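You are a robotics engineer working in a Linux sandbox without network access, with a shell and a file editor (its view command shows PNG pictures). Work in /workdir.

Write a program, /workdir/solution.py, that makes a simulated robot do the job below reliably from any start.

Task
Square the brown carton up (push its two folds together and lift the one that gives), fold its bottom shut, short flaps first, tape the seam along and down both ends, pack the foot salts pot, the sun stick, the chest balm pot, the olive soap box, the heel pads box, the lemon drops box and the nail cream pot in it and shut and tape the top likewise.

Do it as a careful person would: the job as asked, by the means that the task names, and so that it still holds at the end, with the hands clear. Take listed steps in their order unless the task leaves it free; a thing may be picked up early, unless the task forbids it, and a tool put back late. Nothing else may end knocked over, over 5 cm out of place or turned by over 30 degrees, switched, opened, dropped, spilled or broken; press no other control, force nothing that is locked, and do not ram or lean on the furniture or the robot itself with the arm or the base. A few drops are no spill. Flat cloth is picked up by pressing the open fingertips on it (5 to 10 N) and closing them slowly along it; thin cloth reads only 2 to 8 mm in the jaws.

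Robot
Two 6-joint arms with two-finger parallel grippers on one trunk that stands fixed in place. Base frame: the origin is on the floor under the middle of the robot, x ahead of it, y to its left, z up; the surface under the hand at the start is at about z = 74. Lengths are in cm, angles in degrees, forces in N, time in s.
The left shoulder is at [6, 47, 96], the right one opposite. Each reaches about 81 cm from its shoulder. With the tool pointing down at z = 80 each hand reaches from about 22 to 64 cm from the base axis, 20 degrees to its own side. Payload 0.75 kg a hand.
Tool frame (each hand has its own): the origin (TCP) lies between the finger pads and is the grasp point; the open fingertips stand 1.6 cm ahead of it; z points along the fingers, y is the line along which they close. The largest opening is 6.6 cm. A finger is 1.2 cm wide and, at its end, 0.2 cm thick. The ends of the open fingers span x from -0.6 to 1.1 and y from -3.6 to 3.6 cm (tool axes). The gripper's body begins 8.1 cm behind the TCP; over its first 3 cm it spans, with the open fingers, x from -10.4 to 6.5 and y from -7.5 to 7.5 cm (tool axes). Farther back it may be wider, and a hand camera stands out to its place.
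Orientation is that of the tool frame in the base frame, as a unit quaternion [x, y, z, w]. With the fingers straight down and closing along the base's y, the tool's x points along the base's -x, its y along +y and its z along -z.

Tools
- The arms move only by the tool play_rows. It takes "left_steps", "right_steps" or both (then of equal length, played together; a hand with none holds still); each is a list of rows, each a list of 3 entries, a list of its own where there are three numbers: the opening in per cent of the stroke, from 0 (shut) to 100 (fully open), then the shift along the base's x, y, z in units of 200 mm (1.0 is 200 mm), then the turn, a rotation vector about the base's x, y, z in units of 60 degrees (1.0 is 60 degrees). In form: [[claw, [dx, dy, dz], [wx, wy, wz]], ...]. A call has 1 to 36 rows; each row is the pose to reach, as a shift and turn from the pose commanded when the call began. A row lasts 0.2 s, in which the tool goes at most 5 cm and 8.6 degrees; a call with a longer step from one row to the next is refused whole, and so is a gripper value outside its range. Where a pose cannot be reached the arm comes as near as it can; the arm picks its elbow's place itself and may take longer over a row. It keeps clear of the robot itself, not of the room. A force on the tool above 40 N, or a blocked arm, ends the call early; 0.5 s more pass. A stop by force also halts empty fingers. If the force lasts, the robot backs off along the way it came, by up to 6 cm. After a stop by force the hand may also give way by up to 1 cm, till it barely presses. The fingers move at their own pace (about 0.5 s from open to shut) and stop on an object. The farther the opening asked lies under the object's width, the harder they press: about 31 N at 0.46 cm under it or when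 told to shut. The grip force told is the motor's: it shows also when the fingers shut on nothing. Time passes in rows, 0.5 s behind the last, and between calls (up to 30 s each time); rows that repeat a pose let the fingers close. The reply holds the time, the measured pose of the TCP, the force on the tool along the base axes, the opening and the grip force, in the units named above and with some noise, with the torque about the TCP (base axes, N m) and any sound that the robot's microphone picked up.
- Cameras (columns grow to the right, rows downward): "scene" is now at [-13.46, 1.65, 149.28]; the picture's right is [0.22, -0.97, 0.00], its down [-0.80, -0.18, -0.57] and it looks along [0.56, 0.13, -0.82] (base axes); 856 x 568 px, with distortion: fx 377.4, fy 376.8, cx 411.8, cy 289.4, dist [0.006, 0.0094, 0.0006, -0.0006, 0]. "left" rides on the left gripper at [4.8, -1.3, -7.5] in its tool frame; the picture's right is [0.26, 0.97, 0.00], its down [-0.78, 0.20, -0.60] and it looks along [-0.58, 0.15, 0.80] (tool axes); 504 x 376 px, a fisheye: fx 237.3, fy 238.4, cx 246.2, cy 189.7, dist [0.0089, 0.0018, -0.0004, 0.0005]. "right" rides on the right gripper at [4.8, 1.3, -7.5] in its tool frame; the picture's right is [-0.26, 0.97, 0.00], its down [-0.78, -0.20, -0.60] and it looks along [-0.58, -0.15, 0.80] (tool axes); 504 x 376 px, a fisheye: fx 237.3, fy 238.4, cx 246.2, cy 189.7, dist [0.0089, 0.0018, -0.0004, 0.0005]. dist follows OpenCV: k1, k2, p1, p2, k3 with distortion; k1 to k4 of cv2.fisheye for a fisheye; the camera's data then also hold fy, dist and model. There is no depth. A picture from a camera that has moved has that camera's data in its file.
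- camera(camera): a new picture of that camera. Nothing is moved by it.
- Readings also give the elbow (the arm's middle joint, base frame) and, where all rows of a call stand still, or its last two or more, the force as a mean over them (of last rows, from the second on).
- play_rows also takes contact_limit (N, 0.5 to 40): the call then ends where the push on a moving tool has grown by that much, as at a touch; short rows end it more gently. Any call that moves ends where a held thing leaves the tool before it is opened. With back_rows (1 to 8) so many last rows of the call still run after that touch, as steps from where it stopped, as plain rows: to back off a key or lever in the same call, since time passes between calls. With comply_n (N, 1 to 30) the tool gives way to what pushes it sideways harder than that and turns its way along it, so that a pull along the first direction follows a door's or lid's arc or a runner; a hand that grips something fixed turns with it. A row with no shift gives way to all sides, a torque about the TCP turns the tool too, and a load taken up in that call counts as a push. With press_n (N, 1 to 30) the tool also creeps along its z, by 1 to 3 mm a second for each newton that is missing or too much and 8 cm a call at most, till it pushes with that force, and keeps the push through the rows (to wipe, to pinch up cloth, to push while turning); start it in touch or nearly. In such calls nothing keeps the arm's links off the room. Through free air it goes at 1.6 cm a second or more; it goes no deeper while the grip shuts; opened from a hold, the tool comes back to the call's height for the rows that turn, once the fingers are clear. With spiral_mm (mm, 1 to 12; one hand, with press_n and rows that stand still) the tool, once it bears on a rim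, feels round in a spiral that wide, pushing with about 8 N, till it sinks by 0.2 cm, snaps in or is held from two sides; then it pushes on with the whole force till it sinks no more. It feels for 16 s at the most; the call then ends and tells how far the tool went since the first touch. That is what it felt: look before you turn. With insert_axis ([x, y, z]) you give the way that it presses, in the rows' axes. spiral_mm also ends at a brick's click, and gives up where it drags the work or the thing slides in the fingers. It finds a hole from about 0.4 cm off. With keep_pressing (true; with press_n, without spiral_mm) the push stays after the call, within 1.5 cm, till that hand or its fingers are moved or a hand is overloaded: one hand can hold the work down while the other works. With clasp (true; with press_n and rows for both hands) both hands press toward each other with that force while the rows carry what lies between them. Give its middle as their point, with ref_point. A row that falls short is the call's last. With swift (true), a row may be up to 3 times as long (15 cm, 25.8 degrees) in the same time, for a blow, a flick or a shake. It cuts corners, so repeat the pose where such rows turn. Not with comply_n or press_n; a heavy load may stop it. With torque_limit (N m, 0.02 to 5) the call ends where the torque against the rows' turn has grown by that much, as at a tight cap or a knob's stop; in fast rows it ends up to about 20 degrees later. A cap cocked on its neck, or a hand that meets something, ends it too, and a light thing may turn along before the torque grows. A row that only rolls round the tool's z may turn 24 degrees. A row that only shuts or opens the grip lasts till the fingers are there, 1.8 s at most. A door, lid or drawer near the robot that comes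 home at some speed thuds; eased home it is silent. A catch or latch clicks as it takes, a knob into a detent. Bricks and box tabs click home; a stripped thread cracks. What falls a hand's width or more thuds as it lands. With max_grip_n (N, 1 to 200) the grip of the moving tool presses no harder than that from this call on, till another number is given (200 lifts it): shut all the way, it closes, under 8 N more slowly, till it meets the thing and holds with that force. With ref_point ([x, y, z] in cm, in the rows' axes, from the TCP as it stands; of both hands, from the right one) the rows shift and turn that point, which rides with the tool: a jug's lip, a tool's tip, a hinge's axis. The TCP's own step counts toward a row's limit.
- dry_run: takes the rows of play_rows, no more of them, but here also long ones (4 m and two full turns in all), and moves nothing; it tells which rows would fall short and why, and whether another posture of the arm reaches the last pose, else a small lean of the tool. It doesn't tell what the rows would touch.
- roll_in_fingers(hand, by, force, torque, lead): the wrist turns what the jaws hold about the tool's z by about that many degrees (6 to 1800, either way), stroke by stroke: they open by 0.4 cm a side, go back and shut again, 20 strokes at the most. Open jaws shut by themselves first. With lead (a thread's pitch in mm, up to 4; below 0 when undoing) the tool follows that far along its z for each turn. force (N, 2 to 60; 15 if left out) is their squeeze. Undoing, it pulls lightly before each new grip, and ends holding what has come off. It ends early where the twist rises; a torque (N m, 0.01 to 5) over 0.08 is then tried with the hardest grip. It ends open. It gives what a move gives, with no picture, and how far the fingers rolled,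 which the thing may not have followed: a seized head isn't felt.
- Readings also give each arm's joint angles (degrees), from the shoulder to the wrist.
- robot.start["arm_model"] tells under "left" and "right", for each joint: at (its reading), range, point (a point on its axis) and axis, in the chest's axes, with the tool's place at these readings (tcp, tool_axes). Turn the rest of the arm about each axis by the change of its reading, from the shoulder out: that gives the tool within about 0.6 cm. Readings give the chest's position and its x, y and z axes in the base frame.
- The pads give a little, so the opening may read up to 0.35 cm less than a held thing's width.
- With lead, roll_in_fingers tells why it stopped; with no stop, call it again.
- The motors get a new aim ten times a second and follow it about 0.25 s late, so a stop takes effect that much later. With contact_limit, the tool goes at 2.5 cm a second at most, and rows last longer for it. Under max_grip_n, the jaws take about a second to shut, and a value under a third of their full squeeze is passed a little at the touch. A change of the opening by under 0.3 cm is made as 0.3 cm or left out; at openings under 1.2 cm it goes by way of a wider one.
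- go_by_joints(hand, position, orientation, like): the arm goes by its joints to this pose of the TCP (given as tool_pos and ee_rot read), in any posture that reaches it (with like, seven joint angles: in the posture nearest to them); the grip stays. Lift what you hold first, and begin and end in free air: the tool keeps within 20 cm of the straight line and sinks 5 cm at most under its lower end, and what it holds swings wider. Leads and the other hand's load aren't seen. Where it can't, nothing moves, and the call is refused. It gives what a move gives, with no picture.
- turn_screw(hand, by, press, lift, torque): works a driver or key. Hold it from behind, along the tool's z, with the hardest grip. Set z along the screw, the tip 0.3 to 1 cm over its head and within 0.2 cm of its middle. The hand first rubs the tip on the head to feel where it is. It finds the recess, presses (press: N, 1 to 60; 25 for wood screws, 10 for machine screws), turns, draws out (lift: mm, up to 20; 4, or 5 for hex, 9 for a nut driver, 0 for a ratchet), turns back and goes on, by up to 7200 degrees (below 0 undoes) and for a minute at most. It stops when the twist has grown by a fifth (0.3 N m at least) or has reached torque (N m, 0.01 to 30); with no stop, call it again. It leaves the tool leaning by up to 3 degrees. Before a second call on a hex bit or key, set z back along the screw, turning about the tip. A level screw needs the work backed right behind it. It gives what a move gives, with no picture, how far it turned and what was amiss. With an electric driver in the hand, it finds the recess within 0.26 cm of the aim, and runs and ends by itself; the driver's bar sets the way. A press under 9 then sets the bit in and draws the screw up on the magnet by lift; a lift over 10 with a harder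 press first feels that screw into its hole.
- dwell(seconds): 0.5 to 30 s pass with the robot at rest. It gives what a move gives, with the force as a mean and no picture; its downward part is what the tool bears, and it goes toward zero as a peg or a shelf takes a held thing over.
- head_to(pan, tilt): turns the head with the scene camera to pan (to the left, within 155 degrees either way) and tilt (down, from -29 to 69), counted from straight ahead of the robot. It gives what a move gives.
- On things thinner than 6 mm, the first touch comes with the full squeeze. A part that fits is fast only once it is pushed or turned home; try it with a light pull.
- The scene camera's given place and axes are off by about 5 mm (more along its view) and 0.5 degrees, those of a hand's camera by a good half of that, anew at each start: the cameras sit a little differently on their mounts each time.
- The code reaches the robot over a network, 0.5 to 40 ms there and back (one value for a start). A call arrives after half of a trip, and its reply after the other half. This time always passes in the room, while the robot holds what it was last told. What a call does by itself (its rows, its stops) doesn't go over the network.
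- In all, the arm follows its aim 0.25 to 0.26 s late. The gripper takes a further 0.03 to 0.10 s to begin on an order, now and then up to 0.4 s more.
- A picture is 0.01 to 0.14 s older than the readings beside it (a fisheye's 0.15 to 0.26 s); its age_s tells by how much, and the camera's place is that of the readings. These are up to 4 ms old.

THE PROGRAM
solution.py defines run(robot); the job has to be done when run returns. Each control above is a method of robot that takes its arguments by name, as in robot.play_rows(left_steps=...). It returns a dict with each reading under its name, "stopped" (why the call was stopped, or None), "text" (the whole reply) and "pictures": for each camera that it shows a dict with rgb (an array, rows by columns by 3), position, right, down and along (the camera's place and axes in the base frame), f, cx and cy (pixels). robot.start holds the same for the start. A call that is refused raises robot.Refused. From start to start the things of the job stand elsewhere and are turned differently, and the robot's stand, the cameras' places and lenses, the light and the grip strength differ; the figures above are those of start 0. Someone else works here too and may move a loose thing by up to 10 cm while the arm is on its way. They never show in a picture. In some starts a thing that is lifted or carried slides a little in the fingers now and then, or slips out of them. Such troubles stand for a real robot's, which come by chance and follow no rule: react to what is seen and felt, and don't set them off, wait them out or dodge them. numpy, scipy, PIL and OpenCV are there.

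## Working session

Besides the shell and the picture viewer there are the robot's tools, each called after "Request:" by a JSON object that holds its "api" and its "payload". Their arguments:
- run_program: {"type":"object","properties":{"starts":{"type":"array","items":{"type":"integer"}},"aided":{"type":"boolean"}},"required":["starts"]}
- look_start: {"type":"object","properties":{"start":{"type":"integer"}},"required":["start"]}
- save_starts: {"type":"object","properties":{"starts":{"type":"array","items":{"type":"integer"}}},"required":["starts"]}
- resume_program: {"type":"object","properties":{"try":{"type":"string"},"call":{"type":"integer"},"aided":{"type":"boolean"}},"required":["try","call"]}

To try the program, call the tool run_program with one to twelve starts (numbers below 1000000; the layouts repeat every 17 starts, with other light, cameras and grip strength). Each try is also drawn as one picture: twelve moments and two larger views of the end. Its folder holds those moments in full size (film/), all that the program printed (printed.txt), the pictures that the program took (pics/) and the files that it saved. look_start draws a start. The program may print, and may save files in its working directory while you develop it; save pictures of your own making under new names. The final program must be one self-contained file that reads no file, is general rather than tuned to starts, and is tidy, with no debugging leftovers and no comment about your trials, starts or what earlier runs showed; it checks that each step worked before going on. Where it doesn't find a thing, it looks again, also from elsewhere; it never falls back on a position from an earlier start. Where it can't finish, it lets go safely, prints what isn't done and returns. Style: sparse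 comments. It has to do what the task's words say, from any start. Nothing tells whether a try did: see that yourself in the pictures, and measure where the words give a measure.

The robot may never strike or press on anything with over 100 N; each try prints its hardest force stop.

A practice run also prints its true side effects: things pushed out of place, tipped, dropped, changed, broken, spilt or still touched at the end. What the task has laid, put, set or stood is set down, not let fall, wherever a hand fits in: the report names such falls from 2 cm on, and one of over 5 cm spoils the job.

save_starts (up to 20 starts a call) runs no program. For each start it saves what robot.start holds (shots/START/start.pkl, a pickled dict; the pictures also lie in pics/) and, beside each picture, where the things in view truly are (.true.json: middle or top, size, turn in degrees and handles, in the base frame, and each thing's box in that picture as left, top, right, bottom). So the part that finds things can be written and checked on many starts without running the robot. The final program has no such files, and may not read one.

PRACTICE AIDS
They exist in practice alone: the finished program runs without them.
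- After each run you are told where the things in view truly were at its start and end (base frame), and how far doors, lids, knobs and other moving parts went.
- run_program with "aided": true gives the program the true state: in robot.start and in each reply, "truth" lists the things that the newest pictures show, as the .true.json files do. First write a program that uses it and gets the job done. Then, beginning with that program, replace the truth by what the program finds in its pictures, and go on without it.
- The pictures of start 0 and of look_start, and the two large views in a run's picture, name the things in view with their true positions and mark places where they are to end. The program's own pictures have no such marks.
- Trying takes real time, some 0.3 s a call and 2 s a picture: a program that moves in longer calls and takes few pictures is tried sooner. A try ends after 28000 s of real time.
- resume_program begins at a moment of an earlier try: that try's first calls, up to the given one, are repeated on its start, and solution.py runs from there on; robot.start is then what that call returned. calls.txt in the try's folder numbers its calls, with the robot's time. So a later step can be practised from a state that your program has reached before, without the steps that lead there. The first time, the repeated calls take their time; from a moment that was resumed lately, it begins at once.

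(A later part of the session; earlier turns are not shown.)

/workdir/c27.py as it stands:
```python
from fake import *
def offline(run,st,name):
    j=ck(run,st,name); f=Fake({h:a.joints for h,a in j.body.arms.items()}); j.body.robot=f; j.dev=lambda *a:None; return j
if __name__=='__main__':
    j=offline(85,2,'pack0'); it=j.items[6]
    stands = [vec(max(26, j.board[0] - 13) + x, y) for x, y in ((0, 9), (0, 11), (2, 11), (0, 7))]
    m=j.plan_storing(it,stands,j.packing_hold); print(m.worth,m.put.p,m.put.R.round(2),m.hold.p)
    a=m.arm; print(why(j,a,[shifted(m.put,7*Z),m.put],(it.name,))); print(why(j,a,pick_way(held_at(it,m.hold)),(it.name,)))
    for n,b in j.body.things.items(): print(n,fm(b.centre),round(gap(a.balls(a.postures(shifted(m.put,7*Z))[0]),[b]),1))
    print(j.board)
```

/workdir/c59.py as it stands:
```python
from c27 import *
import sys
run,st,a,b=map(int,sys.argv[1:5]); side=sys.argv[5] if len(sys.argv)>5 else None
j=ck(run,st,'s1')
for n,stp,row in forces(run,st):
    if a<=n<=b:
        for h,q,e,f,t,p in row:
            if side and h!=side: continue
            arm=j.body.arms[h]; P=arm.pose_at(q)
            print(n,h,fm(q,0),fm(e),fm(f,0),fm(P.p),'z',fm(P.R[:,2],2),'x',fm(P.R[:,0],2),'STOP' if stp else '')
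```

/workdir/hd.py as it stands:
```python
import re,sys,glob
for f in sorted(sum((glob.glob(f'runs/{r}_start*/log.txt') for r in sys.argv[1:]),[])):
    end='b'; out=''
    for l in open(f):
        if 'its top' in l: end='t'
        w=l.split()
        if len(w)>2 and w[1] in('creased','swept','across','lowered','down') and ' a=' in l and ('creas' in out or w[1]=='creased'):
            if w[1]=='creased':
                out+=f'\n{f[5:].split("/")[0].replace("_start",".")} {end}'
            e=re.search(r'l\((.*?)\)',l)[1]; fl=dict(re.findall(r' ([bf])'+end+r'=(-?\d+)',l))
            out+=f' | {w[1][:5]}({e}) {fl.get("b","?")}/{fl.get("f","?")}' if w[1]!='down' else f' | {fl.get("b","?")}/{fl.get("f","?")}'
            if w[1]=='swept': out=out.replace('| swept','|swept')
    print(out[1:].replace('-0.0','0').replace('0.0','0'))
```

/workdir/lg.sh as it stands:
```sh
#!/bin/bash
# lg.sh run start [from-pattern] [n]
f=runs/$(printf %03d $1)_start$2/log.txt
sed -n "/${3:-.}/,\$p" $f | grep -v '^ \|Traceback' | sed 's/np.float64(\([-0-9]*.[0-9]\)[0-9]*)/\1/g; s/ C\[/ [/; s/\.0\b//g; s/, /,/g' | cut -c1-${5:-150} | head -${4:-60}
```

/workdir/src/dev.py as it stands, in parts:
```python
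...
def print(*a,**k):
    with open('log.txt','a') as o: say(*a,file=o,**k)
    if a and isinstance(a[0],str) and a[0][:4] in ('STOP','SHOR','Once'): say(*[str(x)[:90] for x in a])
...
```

Request:
{"api": "run_program", "payload": {"starts": [16,0,8,9,13,7], "aided": true}}

```text
start 16: the program ran to its end; ended at 1274 s after 838 calls; force stops 0; side effects: none; picture: runs/109_start16/film.png
truly, at the start (base frame, cm): foot salts pot middle [64.9, 20.9, 76.2], turned 83.0 degrees; brown carton inside top [38.0, 1.0, 82.7], turned -90.0 degrees; sun stick middle [65.3, -14.8, 75.7], turned -92.0 degrees; chest balm pot middle [59.3, -4.7, 77.0], turned -84.0 degrees; olive soap box middle [44.5, 25.8, 78.6], turned -173.0 degrees; heel pads box middle [53.6, -30.3, 78.4], turned 52.0 degrees; lemon drops box middle [30.8, -34.2, 77.9], turned 11.0 degrees; nail cream pot middle [35.2, 22.0, 77.4], turned 6.0 degrees; brown carton back wall middle [42.5, -14.0, 76.0], turned to 178.0 degrees (shut 90.0, open 0.0); brown carton back bottom flap middle [33.6, -14.0, 76.0], turned to 0.0 degrees (shut 90.0, open 0.0); brown carton back top flap middle [51.4, -14.0, 76.0], turned to 0.0 degrees (shut 90.0, open 0.0); packing board middle [42.5, -6.5, 74.4], turned -90.0 degrees; brown carton front bottom flap middle [33.6, 1.0, 75.1], turned to 0.0 degrees (shut 90.0, open 0.0); brown carton left bottom flap middle [34.0, 4.5, 75.7], turned to 0.0 degrees (shut 90.0, open 0.0); brown carton left wall middle [42.5, 4.5, 75.7], turned to 2.0 degrees (shut 90.0, open 0.0); brown carton front top flap middle [51.4, 1.0, 75.1], turned to 0.0 degrees (shut 90.0, open 0.0)
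truly, at the end (base frame, cm): brown carton middle [47.2, -5.5, 80.1], turned -47.0 degrees; red tape gun middle [43.4, -45.8, 77.8], turned -1.0 degrees; brown carton back top flap middle [39.1, -13.8, 85.2], turned to 90.2 degrees (shut 90.0, open 0.0); brown carton back wall middle [36.4, -16.4, 80.1], turned to 92.0 degrees (shut 90.0, open 0.0); brown carton front top flap middle [44.5, -8.1, 85.2], turned to 90.2 degrees (shut 90.0, open 0.0); brown carton left top flap middle [36.9, -5.5, 84.8], turned to 89.9 degrees (shut 90.0, open 0.0)
truly, parts that move: brown carton back wall turns from 90 (shut) to 0 (open) degrees: 178 at the start, 45 to 178 on the way, 92 at the end; brown carton back bottom flap turns from 90 (shut) to 0 (open) degrees: 0 at the start, -18.4 to 89.6 on the way, 89.6 at the end; brown carton back top flap turns from 90 (shut) to 0 (open) degrees: 0 at the start, -111.5 to 90.3 on the way, 90.2 at the end; brown carton front bottom flap turns from 90 (shut) to 0 (open) degrees: 0 at the start, -21.2 to 90.1 on the way, 89.9 at the end; brown carton left bottom flap turns from 90 (shut) to 0 (open) degrees: 0 at the start, 0 to 111.8 on the way, 89.7 at the end; brown carton left wall turns from 90 (shut) to 0 (open) degrees: 2 at the start, 2 to 96.5 on the way, 88 at the end; brown carton front top flap turns from 90 (shut) to 0 (open) degrees: 0 at the start, -86.5 to 90.3 on the way, 90.2 at the end; brown carton left top flap turns from 90 (shut) to 0 (open) degrees: 0 at the start, 0 to 101.8 on the way, 89.9 at the end
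stage 9 call 838 cpu 48

start 0: the program ran to its end; ended at 1287 s after 857 calls; force stops 0; side effects: none; picture: runs/109_start0/film.png
truly, at the start (base frame, cm): brown carton middle [42.1, 3.8, 75.1], turned -90.0 degrees; foot salts pot middle [58.0, 31.0, 78.6], turned 7.0 degrees; brown carton inside top [37.6, 3.8, 82.7], turned -90.0 degrees; sun stick middle [66.0, -32.1, 75.7], turned -95.0 degrees; chest balm pot middle [47.1, 28.7, 77.0], turned 162.0 degrees; olive soap box middle [39.6, 19.2, 78.6], turned -70.0 degrees; heel pads box middle [57.5, -9.6, 78.4], turned -106.0 degrees; lemon drops box middle [42.0, -31.5, 77.9], turned 17.0 degrees; nail cream pot middle [34.1, 29.8, 77.4], turned 127.0 degrees; brown carton back bottom flap middle [33.2, -11.2, 76.0], turned to 0.0 degrees (shut 90.0, open 0.0); brown carton back wall middle [42.1, -11.2, 76.0], turned to 178.0 degrees (shut 90.0, open 0.0); packing board middle [42.1, -3.7, 74.4], turned -90.0 degrees; brown carton front bottom flap middle [33.2, 3.8, 75.1], turned to 0.0 degrees (shut 90.0, open 0.0); brown carton left bottom flap middle [33.6, 7.3, 75.7], turned to 0.0 degrees (shut 90.0, open 0.0); brown carton back top flap middle [50.9, -11.2, 76.0], turned to 0.0 degrees (shut 90.0, open 0.0); brown carton left wall middle [42.1, 7.3, 75.7], turned to 2.0 degrees (shut 90.0, open 0.0)
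truly, at the end (base frame, cm): brown carton middle [46.3, -6.7, 80.1], turned -46.0 degrees; red tape gun middle [42.7, -43.2, 77.8], turned -1.0 degrees; brown carton back top flap middle [38.3, -15.1, 85.2], turned to 90.2 degrees (shut 90.0, open 0.0); brown carton back wall middle [35.5, -17.7, 80.1], turned to 92.2 degrees (shut 90.0, open 0.0); brown carton front top flap middle [43.5, -9.4, 85.2], turned to 90.3 degrees (shut 90.0, open 0.0); brown carton left top flap middle [35.9, -6.8, 84.8], turned to 89.9 degrees (shut 90.0, open 0.0)
truly, parts that move: brown carton back bottom flap turns from 90 (shut) to 0 (open) degrees: 0 at the start, -9 to 90.3 on the way, 90.1 at the end; brown carton back wall turns from 90 (shut) to 0 (open) degrees: 178 at the start, 45 to 178 on the way, 92.2 at the end; brown carton front bottom flap turns from 90 (shut) to 0 (open) degrees: 0 at the start, -2.3 to 90.3 on the way, 90 at the end; brown carton left bottom flap turns from 90 (shut) to 0 (open) degrees: 0 at the start, 0 to 111.5 on the way, 89.8 at the end; brown carton back top flap turns from 90 (shut) to 0 (open) degrees: 0 at the start, -102.4 to 90.3 on the way, 90.2 at the end; brown carton left wall turns from 90 (shut) to 0 (open) degrees: 2 at the start, 2 to 98.3 on the way, 87.8 at the end; brown carton left top flap turns from 90 (shut) to 0 (open) degrees: 0 at the start, 0 to 101.7 on the way, 89.9 at the end; brown carton front top flap turns from 90 (shut) to 0 (open) degrees: 0 at the start, -88.5 to 90.3 on the way, 90.3 at the end
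STOP 74 stopped in row 4 (right hand): the held thing left the tool; the commanded pose is now the
Once more: the sun stick slipped.
stage 9 call 857 cpu 51

start 8: the program ran to its end; ended at 1306 s after 860 calls; force stops 0; side effects: none; picture: runs/109_start8/film.png
truly, at the start (base frame, cm): foot salts pot middle [64.7, 23.3, 77.7], turned 23.0 degrees; brown carton inside top [36.6, 6.1, 82.7], turned -89.0 degrees; sun stick middle [55.3, -23.6, 78.8], turned -44.0 degrees; chest balm pot middle [57.1, 0.1, 77.0], turned -83.0 degrees; olive soap box middle [39.2, 20.6, 78.6], turned -152.0 degrees; heel pads box middle [66.7, -36.7, 77.5], turned 65.0 degrees; lemon drops box middle [29.4, -25.5, 77.9], turned 26.0 degrees; nail cream pot middle [37.3, 30.8, 77.4], turned 126.0 degrees; brown carton left bottom flap middle [32.5, 9.5, 75.7], turned to 0.0 degrees (shut 90.0, open 0.0); brown carton back bottom flap middle [32.5, -9.0, 76.0], turned to 0.0 degrees (shut 90.0, open 0.0); brown carton left wall middle [41.0, 9.7, 75.7], turned to 2.0 degrees (shut 90.0, open 0.0); brown carton front bottom flap middle [32.2, 6.0, 75.1], turned to 0.0 degrees (shut 90.0, open 0.0); brown carton back wall middle [41.3, -8.8, 76.0], turned to 178.0 degrees (shut 90.0, open 0.0); brown carton left top flap middle [49.5, 9.8, 75.7], turned to 0.0 degrees (shut 90.0, open 0.0); packing board middle [41.2, -1.3, 74.4], turned -89.0 degrees; brown carton back top flap middle [50.2, -8.7, 76.0], turned to 0.0 degrees (shut 90.0, open 0.0)
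truly, at the end (base frame, cm): brown carton middle [46.6, -6.5, 80.1], turned -45.0 degrees; red tape gun middle [42.7, -40.4, 77.8], turned 0.0 degrees; brown carton back top flap middle [38.4, -14.6, 85.2], turned to 90.2 degrees (shut 90.0, open 0.0); brown carton back wall middle [35.6, -17.3, 80.1], turned to 90.1 degrees (shut 90.0, open 0.0); brown carton right top flap middle [46.3, -17.1, 84.8], turned to 89.9 degrees (shut 90.0, open 0.0); brown carton front top flap middle [43.8, -9.2, 85.2], turned to 90.3 degrees (shut 90.0, open 0.0); brown carton left top flap middle [35.9, -6.7, 84.8], turned to 89.9 degrees (shut 90.0, open 0.0)
truly, parts that move: brown carton left bottom flap turns from 90 (shut) to 0 (open) degrees: 0 at the start, 0 to 112 on the way, 89.8 at the end; brown carton back bottom flap turns from 90 (shut) to 0 (open) degrees: 0 at the start, -21 to 90.3 on the way, 90.1 at the end; brown carton left wall turns from 90 (shut) to 0 (open) degrees: 2 at the start, 2 to 96.2 on the way, 89.9 at the end; brown carton front bottom flap turns from 90 (shut) to 0 (open) degrees: 0 at the start, -24.9 to 90.3 on the way, 90 at the end; brown carton back wall turns from 90 (shut) to 0 (open) degrees: 178 at the start, 45 to 178 on the way, 90.1 at the end; brown carton left top flap turns from 90 (shut) to 0 (open) degrees: 0 at the start, 0 to 101.8 on the way, 89.9 at the end; brown carton back top flap turns from 90 (shut) to 0 (open) degrees: 0 at the start, -99.6 to 90.3 on the way, 90.2 at the end; brown carton front top flap turns from 90 (shut) to 0 (open) degrees: 0 at the start, -89.5 to 90.3 on the way, 90.3 at the end
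Once more: the nail cream pot is not where it was.
stage 9 call 860 cpu 51

start 9: the program ran to its end; ended at 498 s after 341 calls; force stops 1, the hardest at 40 N; side effects: none; picture: runs/109_start9/film.png
truly, at the start (base frame, cm): foot salts pot middle [65.2, 18.2, 76.2], turned -88.0 degrees; brown carton inside top [37.9, 2.1, 82.7], turned -89.0 degrees; sun stick middle [66.9, -30.4, 75.8], turned -87.0 degrees; chest balm pot middle [59.3, 0.0, 77.0], turned -126.0 degrees; olive soap box middle [35.3, 18.3, 78.6], turned 94.0 degrees; heel pads box middle [48.5, -30.9, 78.4], turned -76.0 degrees; lemon drops box middle [40.1, -29.5, 77.9], turned -6.0 degrees; nail cream pot middle [30.6, 30.1, 77.4], turned -136.0 degrees; brown carton back bottom flap middle [33.7, -13.0, 76.0], turned to 0.0 degrees (shut 90.0, open 0.0); brown carton back wall middle [42.6, -12.8, 76.0], turned to 178.0 degrees (shut 90.0, open 0.0); brown carton left bottom flap middle [33.9, 5.5, 75.7], turned to 0.0 degrees (shut 90.0, open 0.0); packing board middle [42.5, -5.3, 74.4], turned -89.0 degrees; brown carton front bottom flap middle [33.5, 2.0, 75.1], turned to 0.0 degrees (shut 90.0, open 0.0); brown carton left wall middle [42.3, 5.7, 75.7], turned to 2.0 degrees (shut 90.0, open 0.0); brown carton back top flap middle [51.5, -12.7, 76.0], turned to 0.0 degrees (shut 90.0, open 0.0); brown carton left top flap middle [50.8, 5.8, 75.7], turned to 0.0 degrees (shut 90.0, open 0.0)
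truly, at the end (base frame, cm): brown carton middle [40.5, 19.1, 77.7], turned -88.0 degrees; foot salts pot middle [53.3, 36.6, 78.6], turned 19.0 degrees; brown carton inside top [36.1, 17.1, 85.1], turned -88.0 degrees; sun stick middle [54.8, -56.4, 77.9], turned 115.0 degrees; chest balm pot middle [44.8, 36.7, 77.0], turned -95.0 degrees; olive soap box middle [52.5, 46.3, 77.7], turned -179.0 degrees; heel pads box middle [46.3, -56.7, 77.5], turned -180.0 degrees; lemon drops box middle [38.3, -56.7, 77.0], turned -179.0 degrees; nail cream pot middle [30.5, 30.3, 77.4], turned -136.0 degrees; brown carton left bottom flap middle [31.9, 22.0, 81.3], turned to 0.1 degrees (shut 90.0, open 0.0); brown carton left wall middle [40.4, 22.3, 81.3], turned to 18.9 degrees (shut 90.0, open 0.0); red tape gun middle [44.4, -44.4, 77.8], turned 0.0 degrees; brown carton left top flap middle [48.9, 22.5, 81.3], turned to 0.1 degrees (shut 90.0, open 0.0); brown carton front bottom flap middle [31.6, 18.8, 77.7], turned to 1.1 degrees (shut 90.0, open 0.0); brown carton front top flap middle [49.3, 19.3, 77.7], turned to 1.1 degrees (shut 90.0, open 0.0)
truly, parts that move: brown carton back bottom flap turns from 90 (shut) to 0 (open) degrees: 0 at the start, 0 to 0 on the way, 0 at the end; brown carton back wall turns from 90 (shut) to 0 (open) degrees: 178 at the start, 111.3 to 178 on the way, 161.1 at the end; brown carton left bottom flap turns from 90 (shut) to 0 (open) degrees: 0 at the start, 0 to 0.1 on the way, 0.1 at the end; brown carton front bottom flap turns from 90 (shut) to 0 (open) degrees: 0 at the start, 0 to 1.1 on the way, 1.1 at the end; brown carton left wall turns from 90 (shut) to 0 (open) degrees: 2 at the start, 2 to 68.8 on the way, 18.9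 at the end; brown carton back top flap turns from 90 (shut) to 0 (open) degrees: 0 at the start, -0.5 to 0 on the way, -0.5 at the end; brown carton left top flap turns from 90 (shut) to 0 (open) degrees: 0 at the start, 0 to 0.1 on the way, 0.1 at the end; brown carton front top flap turns from 90 (shut) to 0 (open) degrees: 0 at the start, 0 to 1.1 on the way, 1.1 at the end
STOP 215 stopped in row 1 (right hand): the force on the tool passed its limit at 40 N (the reading
Once more: the hand missed the flap.
Once more: the carton is not to be made out.
Once more: the hand missed the flap.
FAILED 3 Failed('the hand missed the flap') ['do', 'stand_up']
stage 3 call 341 cpu 25

start 13: the program ran to its end; ended at 1334 s after 887 calls; force stops 0; side effects: none; picture: runs/109_start13/film.png
truly, at the start (base frame, cm): foot salts pot middle [48.1, 21.2, 78.6], turned -136.0 degrees; brown carton inside top [32.7, 5.1, 82.7], turned -90.0 degrees; sun stick middle [57.5, -7.2, 76.8], turned -108.0 degrees; chest balm pot middle [47.1, 31.7, 77.0], turned -175.0 degrees; olive soap box middle [39.3, 19.7, 78.6], turned 123.0 degrees; heel pads box middle [68.1, -26.4, 77.5], turned -40.0 degrees; lemon drops box middle [30.7, -26.7, 77.9], turned -137.0 degrees; nail cream pot middle [27.2, 28.2, 77.4], turned 122.0 degrees; brown carton back wall middle [37.0, -9.9, 76.0], turned to 178.0 degrees (shut 90.0, open 0.0); brown carton back bottom flap middle [28.1, -9.8, 76.0], turned to 0.0 degrees (shut 90.0, open 0.0); packing board middle [37.1, -2.4, 74.4], turned -90.0 degrees; brown carton left wall middle [37.2, 8.6, 75.7], turned to 2.0 degrees (shut 90.0, open 0.0); brown carton back top flap middle [45.9, -9.9, 76.0], turned to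 0.0 degrees (shut 90.0, open 0.0); brown carton left top flap middle [45.7, 8.6, 75.7], turned to 0.0 degrees (shut 90.0, open 0.0); brown carton left bottom flap middle [28.7, 8.7, 75.7], turned to 0.0 degrees (shut 90.0, open 0.0); brown carton front bottom flap middle [28.3, 5.2, 75.1], turned to 0.0 degrees (shut 90.0, open 0.0)
truly, at the end (base frame, cm): brown carton middle [46.6, -7.1, 80.1], turned -46.0 degrees; red tape gun middle [37.4, -41.6, 77.8], turned -3.0 degrees; brown carton back top flap middle [38.6, -15.5, 85.2], turned to 90.2 degrees (shut 90.0, open 0.0); brown carton back wall middle [35.8, -18.1, 80.1], turned to 92.2 degrees (shut 90.0, open 0.0); brown carton front top flap middle [43.8, -9.8, 85.2], turned to 90.2 degrees (shut 90.0, open 0.0); brown carton left top flap middle [36.2, -7.2, 84.8], turned to 89.9 degrees (shut 90.0, open 0.0)
truly, parts that move: brown carton back wall turns from 90 (shut) to 0 (open) degrees: 178 at the start, 45 to 178 on the way, 92.2 at the end; brown carton back bottom flap turns from 90 (shut) to 0 (open) degrees: 0 at the start, -8.8 to 90.3 on the way, 90 at the end; brown carton left wall turns from 90 (shut) to 0 (open) degrees: 2 at the start, 2 to 96.7 on the way, 87.8 at the end; brown carton back top flap turns from 90 (shut) to 0 (open) degrees: 0 at the start, -99.2 to 90.3 on the way, 90.2 at the end; brown carton left top flap turns from 90 (shut) to 0 (open) degrees: 0 at the start, 0 to 101.7 on the way, 89.9 at the end; brown carton left bottom flap turns from 90 (shut) to 0 (open) degrees: 0 at the start, 0 to 111.5 on the way, 89.8 at the end; brown carton front bottom flap turns from 90 (shut) to 0 (open) degrees: 0 at the start, -2.2 to 90.3 on the way, 90.1 at the end; brown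 carton front top flap turns from 90 (shut) to 0 (open) degrees: 0 at the start, -87.3 to 90.3 on the way, 90.2 at the end
STOP 531 stopped in row 3 (right hand): the held thing left the tool; the commanded pose is now the
Once more: the chest balm pot slipped.
stage 9 call 887 cpu 51

start 7: the program ran to its end; ended at 1272 s after 838 calls; force stops 0; side effects: none; picture: runs/109_start7/film.png
truly, at the start (base frame, cm): foot salts pot middle [47.0, 15.7, 78.6], turned 97.0 degrees; brown carton inside top [35.9, 0.4, 82.7], turned -88.0 degrees; sun stick middle [70.4, -29.2, 77.9], turned 131.0 degrees; chest balm pot middle [48.6, 28.5, 77.0], turned 85.0 degrees; olive soap box middle [33.9, 24.2, 78.6], turned -146.0 degrees; heel pads box middle [47.6, -27.4, 78.4], turned -174.0 degrees; lemon drops box middle [32.7, -30.1, 77.9], turned 178.0 degrees; nail cream pot middle [41.8, 26.6, 77.4], turned -167.0 degrees; brown carton left bottom flap middle [31.8, 3.8, 75.7], turned to 0.0 degrees (shut 90.0, open 0.0); brown carton left wall middle [40.3, 4.1, 75.7], turned to 2.0 degrees (shut 90.0, open 0.0); brown carton front bottom flap middle [31.5, 0.3, 75.1], turned to 0.0 degrees (shut 90.0, open 0.0); brown carton left top flap middle [48.8, 4.4, 75.7], turned to 0.0 degrees (shut 90.0, open 0.0); brown carton back bottom flap middle [32.0, -14.7, 76.0], turned to 0.0 degrees (shut 90.0, open 0.0); brown carton front top flap middle [49.3, 0.9, 75.1], turned to 0.0 degrees (shut 90.0, open 0.0); packing board middle [40.7, -6.9, 74.4], turned -88.0 degrees; brown carton back wall middle [40.9, -14.4, 76.0], turned to 178.0 degrees (shut 90.0, open 0.0)
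truly, at the end (base frame, cm): brown carton middle [47.0, -5.1, 80.1], turned -45.0 degrees; red tape gun middle [43.0, -46.1, 77.8], turned 2.0 degrees; brown carton back top flap middle [39.2, -13.7, 85.2], turned to 90.2 degrees (shut 90.0, open 0.0); brown carton back wall middle [36.5, -16.4, 80.1], turned to 92.4 degrees (shut 90.0, open 0.0); brown carton front top flap middle [44.3, -7.8, 85.2], turned to 90.2 degrees (shut 90.0, open 0.0); brown carton left top flap middle [36.7, -5.4, 84.8], turned to 89.9 degrees (shut 90.0, open 0.0)
truly, parts that move: brown carton left bottom flap turns from 90 (shut) to 0 (open) degrees: 0 at the start, 0 to 111.7 on the way, 89.8 at the end; brown carton left wall turns from 90 (shut) to 0 (open) degrees: 2 at the start, 2 to 97.3 on the way, 87.6 at the end; brown carton front bottom flap turns from 90 (shut) to 0 (open) degrees: 0 at the start, -21.3 to 90.3 on the way, 90.1 at the end; brown carton left top flap turns from 90 (shut) to 0 (open) degrees: 0 at the start, 0 to 101.7 on the way, 89.9 at the end; brown carton back bottom flap turns from 90 (shut) to 0 (open) degrees: 0 at the start, -17.3 to 90.3 on the way, 90.1 at the end; brown carton front top flap turns from 90 (shut) to 0 (open) degrees: 0 at the start, -90.3 to 90.3 on the way, 90.2 at the end; brown carton back wall turns from 90 (shut) to 0 (open) degrees: 178 at the start, 45 to 178 on the way, 92.4 at the end; brown carton back top flap turns from 90 (shut) to 0 (open) degrees: 0 at the start, -100.7 to 90.3 on the way, 90.2 at the end
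stage 9 call 838 cpu 48
```

```bash
cd /workdir && python hd.py 109 | cut -c1-190; grep -h '^\[' runs/109_start*/log.txt | sort | uniq -c; ./lg.sh 109 9 'squaring' 24 170; python c59.py 109 9 204 218
```

```text
109.0 b | creas(4.9,2.8,1.1) 12/61 |swept(0.9,0.5,0.5) 35/61 | acros(-0.1,0,1.2) 62/62 | lower(-0.3,0.2,-0.3) 90/90 | 90/90 | ?/?
109.0 t | creas(1.9,0.9,2.1) 63/59 |swept(0.1,0,0.9) 63/30 | acros(-1.4,-0.9,1.3) 63/62 | lower(-1.3,-0.8,0.1) 87/87 | 90/90
109.13 b | creas(4.8,2.6,1.4) 14/60 |swept(0.4,0.1,1.1) 28/61 | acros(-0.8,-0.5,1.4) 60/61 | lower(-1.3,-0.4,-0.5) 90/90 | 90/90 | ?/?
109.13 t | creas(2.5,1.5,2.1) 61/52 |swept(0.1,-0.2,0.8) 61/32 | acros(-1.2,-1.0,1.3) 62/61 | lower(-1.2,-0.8,-0.2) 89/89 | 90/90
109.16 b | creas(4.9,2.7,1.7) 14/56 |swept(0.4,-0.1,1.4) 23/56 | acros(-1.5,-1.0,2.7) 27/55 | lower(-2.0,-1.2,4.1) 39/59 | lower(-1.3,-0.6,0.7) 70/83 | 77/89 | ?/?
109.16 t | creas(1.8,0.8,1.9) 60/63 |swept(0.2,-0.1,0.4) 60/39 | acros(-0.5,-0.7,1.7) 60/60 | lower(-0.9,-0.7,0) 89/89 | 90/90
109.7 b | creas(4.8,2.6,1.8) 14/61 |swept(0.3,-0.1,1.4) 24/61 | acros(-1.2,-0.8,1.9) 58/60 | lower(-1.2,-0.4,-0.1) 90/90 | 90/90 | ?/?
109.7 t | creas(1.7,0.8,2.3) 64/59 |swept(0.2,-0.1,1.1) 64/31 | acros(-1.3,-1.0,1.6) 64/61 | lower(-1.7,-1.2,0.4) 87/87 | 90/90
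109.8 b | creas(4.4,2.6,1.6) 13/60 |swept(3.1,1.4,0.3) 34/61 | acros(-0.2,-0.2,1.4) 59/62 | lower(-0.2,0.2,-0.2) 88/88 | 90/90 | ?/?
109.8 t | creas(1.5,0.7,1.6) 63/63 |swept(0,0,0.4) 63/36 | acros(-1.0,-0.7,1.1) 63/62 | lower(-1.2,-0.5,-0.2) 89/89 | 90/90

     10 [True] [1 1 1 1 1 1 1 1 1 1 1 1 1]
== squaring the carton up
STOP 215 stopped in row 1 (right hand): the force on the tool passed its limit at 40 N (the readings are from after the stop); the commanded pose is now the me
218 away l(-0.2,0,-0.9)o0.1 r(-0.8,-0.9,-3.2)o1.1 a=19  [40.5,19,77.9] y-88 t15
220 over l(-0.2,0,-0.7)o0.1 r(-0.8,-0.8,-2.8)o1.1 a=19 bb=0 rb=1 [40.5,19.1,77.7] y-88 t14
222 back l(-0.2,0,-0.6)o0.1 r(-0.3,0,-0.7)o2.9 a=19  [40.5,19.1,77.7] y-88 t14
232 seen (40.9,3.1,1.1,11.2,0,0,0,0) 67 | a=19 bb=0 fb=1 lb=0 [40.5,19.1,77.7] y-88 t14
== standing it up
238 pinch l(0.1,0.2,0.1)o0 r(0,-0.2,-0.2)o6.6 a=19 bb=0 fb=1 lb=0 rb=1 [40.5,19.1,77.7] y-88 t14
245 seen (40.9,3.1,0.9,11.3,0,0,0,0) 67 | a=19 bb=0 fb=1 lb=0 [40.5,19.1,77.7] y-88 t14
260 seen (41,3.1,1.1,11.2,0,0,0,0) 67 | a=19 bb=0 fb=1 lb=0 [40.5,19.1,77.7] y-88 t14
Once more: the hand missed the flap.
266 pinch l(-0.1,-0.1,0.2)o0 r(0.4,0,-0.9)o6.6 a=19 bb=0 fb=1 lb=0 rb=1 [40.5,19.1,77.7] y-88 t14
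291 seen (40.9,3.1,1.2,11.2,0,0,0,0) 67 | a=19 bb=0 fb=1 lb=0 [40.5,19.1,77.7] y-88 t14
Once more: the carton is not to be made out.
298 pinch l(0.2,0.1,0.1)o0 r(0.3,0.1,-0.7)o6.6 a=19 bb=0 fb=1 lb=0 rb=1 [40.5,19.1,77.7] y-88 t14
305 seen (41,3.1,0.9,11.3,0,0,0,0) 68 | a=19 bb=0 fb=1 lb=0 [40.5,19.1,77.7] y-88 t14
320 seen (41,3.1,1.2,11.1,0,0,0,0) 67 | a=19 bb=0 fb=1 lb=0 [40.5,19.1,77.7] y-88 t14
Once more: the hand missed the flap.
326 pinch l(0.1,-0.1,0.2)o0 r(0.2,0,-0.8)o6.6 a=19 bb=0 fb=1 lb=0 rb=1 [40.5,19.1,77.7] y-88 t14
333 seen (41,3.1,1,11.4,0,0,0,0) 67 | a=19 bb=0 fb=1 lb=0 [40.5,19.1,77.7] y-88 t14
<run_path>.Failed: the hand missed the flap

204 left (12,-18,107,2,96,16) (10.2,10.1,20.9,11.0,-36.1,-85.4) (-0,-1,-5) (31.1,41.1,107.3) z (-0.02,0.00,-1.00) x (-1.00,0.01,0.02) 
204 right (14,-19,107,1,91,14) (-0.0,-0.2,-0.7,0.1,0.2,0.0) (2,-1,-0) (31.1,-40.9,107.9) z (-0.00,-0.00,-1.00) x (-1.00,0.00,0.00) 
205 left (12,-18,106,2,96,16) (0.1,-0.8,-1.1,-0.2,-0.0,0.8) (1,-0,-3) (31.1,41.1,107.4) z (-0.02,0.00,-1.00) x (-1.00,0.01,0.02) 
205 right (14,-19,107,1,91,14) (-0.0,-0.2,-0.7,0.1,0.2,0.0) (1,-0,-0) (31.1,-40.9,107.9) z (-0.00,-0.00,-1.00) x (-1.00,0.00,0.00) 
208 left (26,32,105,57,42,-12) (-14.7,-51.2,0.1,-55.6,54.5,28.7) (-6,4,3) (42.4,15.9,79.9) z (-0.00,-0.58,-0.81) x (-1.00,-0.00,0.01) 
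208 right (14,-19,107,1,91,14) (-0.0,-0.2,-0.7,0.1,0.2,0.0) (1,0,0) (31.1,-40.9,107.9) z (-0.00,-0.00,-1.00) x (-1.00,0.00,0.00) 
209 left (26,32,105,58,42,-13) (0.0,-0.4,-0.7,0.1,-0.0,-0.1) (-6,3,2) (42.5,15.9,80.0) z (-0.00,-0.58,-0.81) x (-1.00,-0.01,0.01) 
209 right (14,-19,107,1,91,14) (-0.0,-0.2,-0.7,0.1,0.2,0.0) (2,0,-0) (31.1,-40.9,107.9) z (-0.00,-0.00,-1.00) x (-1.00,0.00,0.00) 
210 left (27,32,105,58,42,-13) (-0.1,-0.5,-0.7,0.1,-0.0,-0.1) (-5,3,2) (42.5,15.8,80.0) z (-0.00,-0.58,-0.81) x (-1.00,-0.00,0.01) 
210 right (12,27,115,54,44,-30) (2.3,-46.5,-8.7,-53.3,47.8,43.8) (3,-1,2) (42.9,-27.9,80.2) z (-0.01,0.58,-0.81) x (-1.00,-0.01,0.01) 
211 left (27,32,105,58,42,-13) (-0.1,-0.5,-0.6,0.1,-0.0,-0.1) (-4,3,2) (42.5,15.8,80.0) z (-0.00,-0.58,-0.81) x (-1.00,-0.00,0.00) 
211 right (12,27,115,54,44,-30) (-0.2,-0.3,-0.0,0.3,0.1,-0.1) (1,1,2) (42.8,-27.9,80.2) z (-0.01,0.58,-0.81) x (-1.00,-0.01,0.01) 
212 left (26,32,105,58,42,-12) (0.2,-0.2,-0.6,0.2,-0.5,-0.2) (-0,-0,-5) (42.6,15.9,80.3) z (-0.00,-0.59,-0.81) x (-1.00,-0.01,0.01) 
212 right (12,27,114,54,44,-30) (-0.2,0.1,0.3,0.2,-0.3,-0.3) (-2,0,-7) (43.0,-27.7,80.7) z (-0.01,0.59,-0.81) x (-1.00,-0.01,0.00) 
213 left (26,37,105,64,39,-20) (-0.2,-7.3,-0.5,-5.6,3.3,7.4) (-7,8,19) (42.6,16.0,76.4) z (0.01,-0.58,-0.81) x (-1.00,-0.01,-0.00) 
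213 right (12,32,114,59,41,-38) (-0.6,-7.6,-0.7,-4.6,3.9,7.7) (-7,-3,17) (42.9,-27.6,76.7) z (-0.01,0.59,-0.81) x (-1.00,-0.03,-0.01) 
214 left (29,39,102,63,38,-17) (-2.4,-0.7,2.2,0.5,0.3,-2.4) (-4,20,10) (42.6,13.8,76.3) z (0.01,-0.58,-0.81) x (-1.00,0.00,-0.01) 
214 right (15,33,113,61,40,-35) (-2.6,-0.1,1.0,-1.8,0.6,-2.3) (-1,-18,6) (43.4,-25.8,76.8) z (0.01,0.59,-0.81) x (-1.00,0.01,0.00) 
215 left (29,39,102,63,38,-17) (5.5,-0.2,-1.2,1.6,0.5,1.0) (0,0,3) (42.6,13.7,76.3) z (0.01,-0.58,-0.81) x (-1.00,0.00,-0.01) STOP
215 right (15,33,113,61,40,-35) (6.2,-0.0,-0.5,1.1,0.5,0.2) (-1,-1,4) (43.4,-25.9,76.7) z (0.00,0.60,-0.80) x (-1.00,0.01,0.00) STOP
216 left (24,38,104,63,39,-19) (4.8,-0.7,-1.9,-0.3,-1.0,2.2) (6,9,0) (44.3,17.2,76.4) z (0.03,-0.58,-0.81) x (-1.00,-0.05,-0.01) 
216 right (31,25,93,39,48,12) (-16.5,7.2,19.9,22.0,-7.6,-47.3) (-1,-13,18) (45.3,-13.1,90.3) z (0.03,0.56,-0.83) x (-1.00,0.07,0.02) 
217 left (10,7,105,41,69,0) (17.3,28.9,-1.7,22.9,-30.4,-18.3) (1,-1,-6) (42.4,27.9,97.5) z (-0.01,-0.58,-0.81) x (-1.00,-0.02,0.02) 
217 right (36,27,93,38,48,12) (-0.1,-0.8,-0.1,0.3,0.2,-0.3) (-1,-0,3) (42.1,-10.5,88.4) z (-0.05,0.53,-0.84) x (-1.00,-0.02,0.04) 
```

View /workdir/runs/109_start9/film.png

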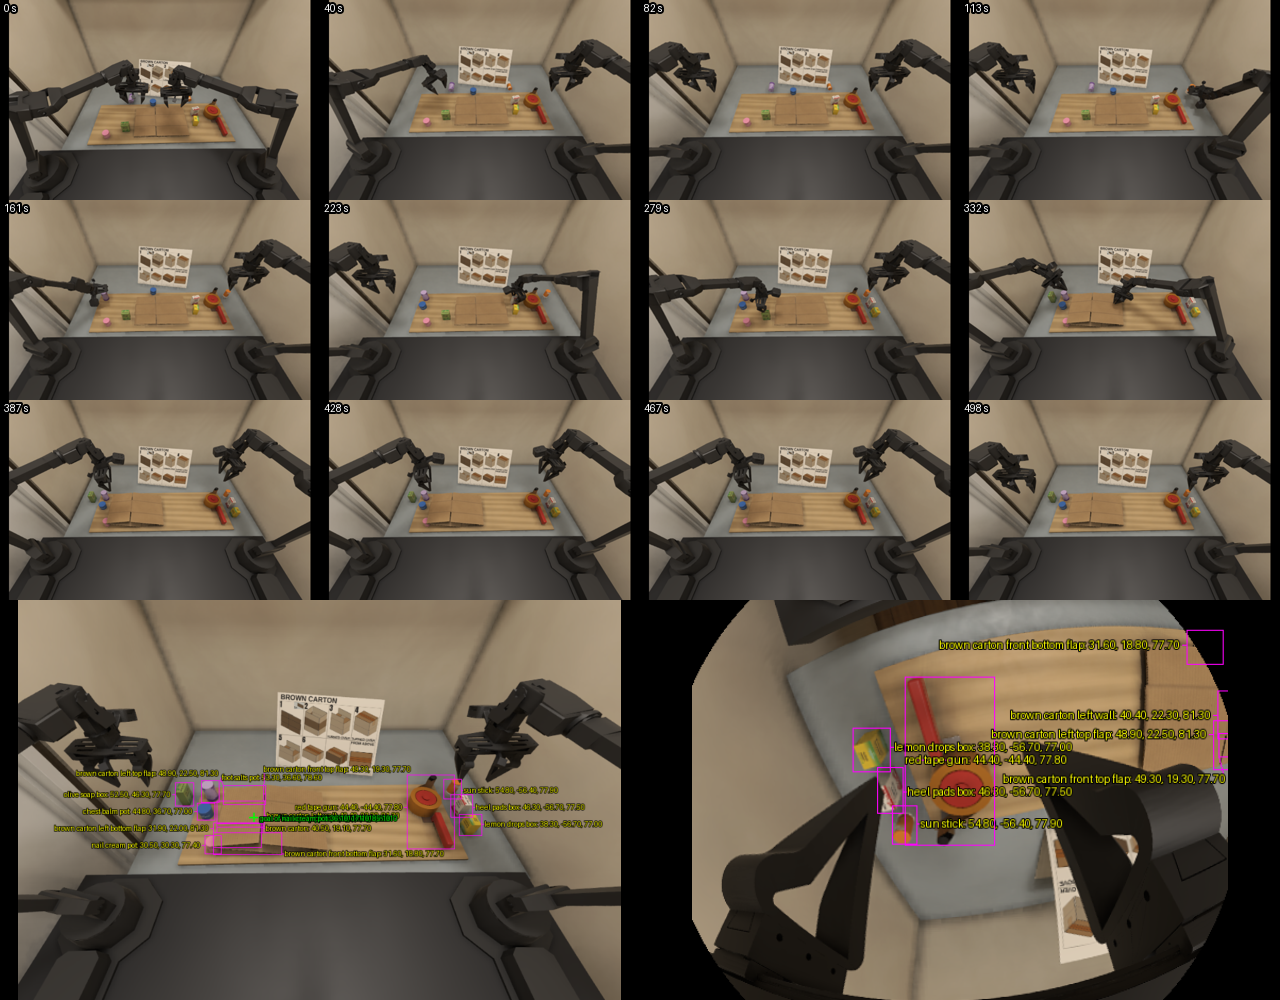

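```bash
cd /workdir && python - <<'E'
import glob,re,collections
D=collections.defaultdict(list)
for f in glob.glob('runs/10[2-9]_*/log.txt'):
    stage=''; prev=''
    for l in open(f):
        if l.startswith('=='): stage=l[3:].split()[0]+l.split()[-1]
        m=re.match(r'(\d+) seen \((.*?)\) (\d+) \|',l)
        if m:
            x=list(map(float,m[2].split(','))); two=('left out' in prev) or (' down l' in prev and min(x[4:])>80)
            D[stage[:6]+stage[-3:], 'shut' if min(x[4:])>80 else 'open', 2 if two else 3].append(int(m[3]))
        prev=l
for k,v in sorted(D.items()): print(k,len(v),sorted(v)[:9],max(v))
E
sed -n 50,60p src/e_calib.py; sed -n '/^def search/,/^def best_search/p' src/d_fit.py; sed -n '/^def best_search/,$p' src/d_fit.py
```

```text
('foldintom', 'open', 2) 29 [62, 63, 65, 65, 66, 66, 67, 67, 68] 87
('foldintom', 'open', 3) 87 [71, 95, 101, 101, 102, 104, 105, 106, 107] 135
('foldintom', 'shut', 2) 28 [63, 65, 66, 66, 66, 67, 68, 68, 68] 78
('foldintom', 'shut', 3) 26 [71, 84, 85, 87, 90, 92, 93, 93, 94] 101
('foldintop', 'open', 2) 23 [64, 69, 70, 70, 71, 71, 71, 71, 71] 76
('foldintop', 'open', 3) 30 [98, 99, 100, 105, 106, 108, 108, 109, 109] 129
('foldintop', 'shut', 2) 21 [56, 58, 59, 61, 62, 62, 65, 66, 66] 72
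('foldintop', 'shut', 3) 29 [55, 59, 59, 62, 82, 83, 83, 85, 85] 95
('packinods', 'open', 3) 57 [109, 110, 111, 112, 113, 113, 113, 114, 115] 136
('squarigup', 'open', 3) 23 [67, 113, 119, 121, 121, 121, 121, 122, 123] 146
('standigup', 'open', 3) 28 [67, 67, 67, 67, 67, 68, 114, 124, 124] 136
('turninver', 'open', 3) 22 [104, 110, 110, 111, 112, 112, 112, 114, 114] 134
        ys = middles + k * (BOOTH + vec(-.7, .7)[:, None])
        pixels = view.project(np.stack(np.broadcast_arrays(np.arange(30, 88)[:, None, None], ys, TABLE), -1))
        warmth = sample(view.tone, pixels)[..., 1:].sum(3)
        steps += ((warmth[:, 1] - warmth[:, 0]) * sample(view.clear, pixels).min(1)).mean(0)
    if steps.max() < .15:
        raise Failed('the walls of the booth are not to be seen')
    return middles[steps.argmax()]


def find_flat(view, near):
    guesses = [near + (x, y, 0) for x in (0, -6, 6) for y in (0, -6, 6)]
def search(model, guess, spread, reach=24):
    """The numbers, near a guess, with which the model's edges lie best on the pictures, and each piece's score."""
    rng = np.random.default_rng(0)
    guess, spread = np.asarray(guess, float), np.asarray(spread, float)
    x, one = guess, np.eye(len(guess))
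    for limit, size in ((reach, 3000), (7, 400)):
        J, table = linearised(model, x, spread, limit)
        used = table.max(1) > 0
        if not used.any():
            break
        J, table = J[used], np.pad(table[used], ((0, 0), (1, 1)))
        stiffness = J.T @ J / len(J)
        crowd = rng.multivariate_normal(0 * x, np.linalg.inv(one + stiffness / (limit / 2.5) ** 2), size)
        for blur in np.repeat(np.geomspace(limit / 6, .6, 5), 2):
            soft = cv2.GaussianBlur(table, (0, 1), 2 * blur) * (1 + blur) ** .5
            at = np.clip(np.rint(2 * (crowd @ J.T + limit) + 1), 0, table.shape[1] - 1).astype(int)
            score = soft[np.arange(len(J)), at].sum(1) - .5 * ((crowd + (x - guess) / spread) ** 2).sum(1)
            best = crowd[np.argsort(-score)[:40]]
            jitter = rng.multivariate_normal(0 * x, np.linalg.inv(4 * one + stiffness / blur ** 2 * len(x)), 400)
            crowd = np.vstack([best, best[(40 * rng.random(400) ** 2).astype(int)] + jitter])
        x = x + best[:5].mean(0) * spread
    return refine(model, x, guess, spread)


def refine(model, x, guess, spread, rounds=3):
    offsets = np.arange(-4, 4.1, .5)
    for _ in range(rounds):
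        J, table = linearised(model, x, spread, 4)
        near = table * np.exp(-offsets ** 2 / 18)
        peak = near.argmax(1)
        around = table ** 2 * (np.abs(offsets - offsets[peak, None]) < 1.1)
        off = around @ offsets / (around.sum(1) + 1e-9)
        step = np.zeros(len(x))
        for _ in range(4):
            score = table[np.arange(len(table)), peak] / (1 + (off - J @ step) ** 2 / 2)
            step = np.linalg.solve(J.T * score @ J + np.eye(len(x)), J.T * score @ off - (x - guess) / spread)
        x = x + step * spread
    return x, score
```

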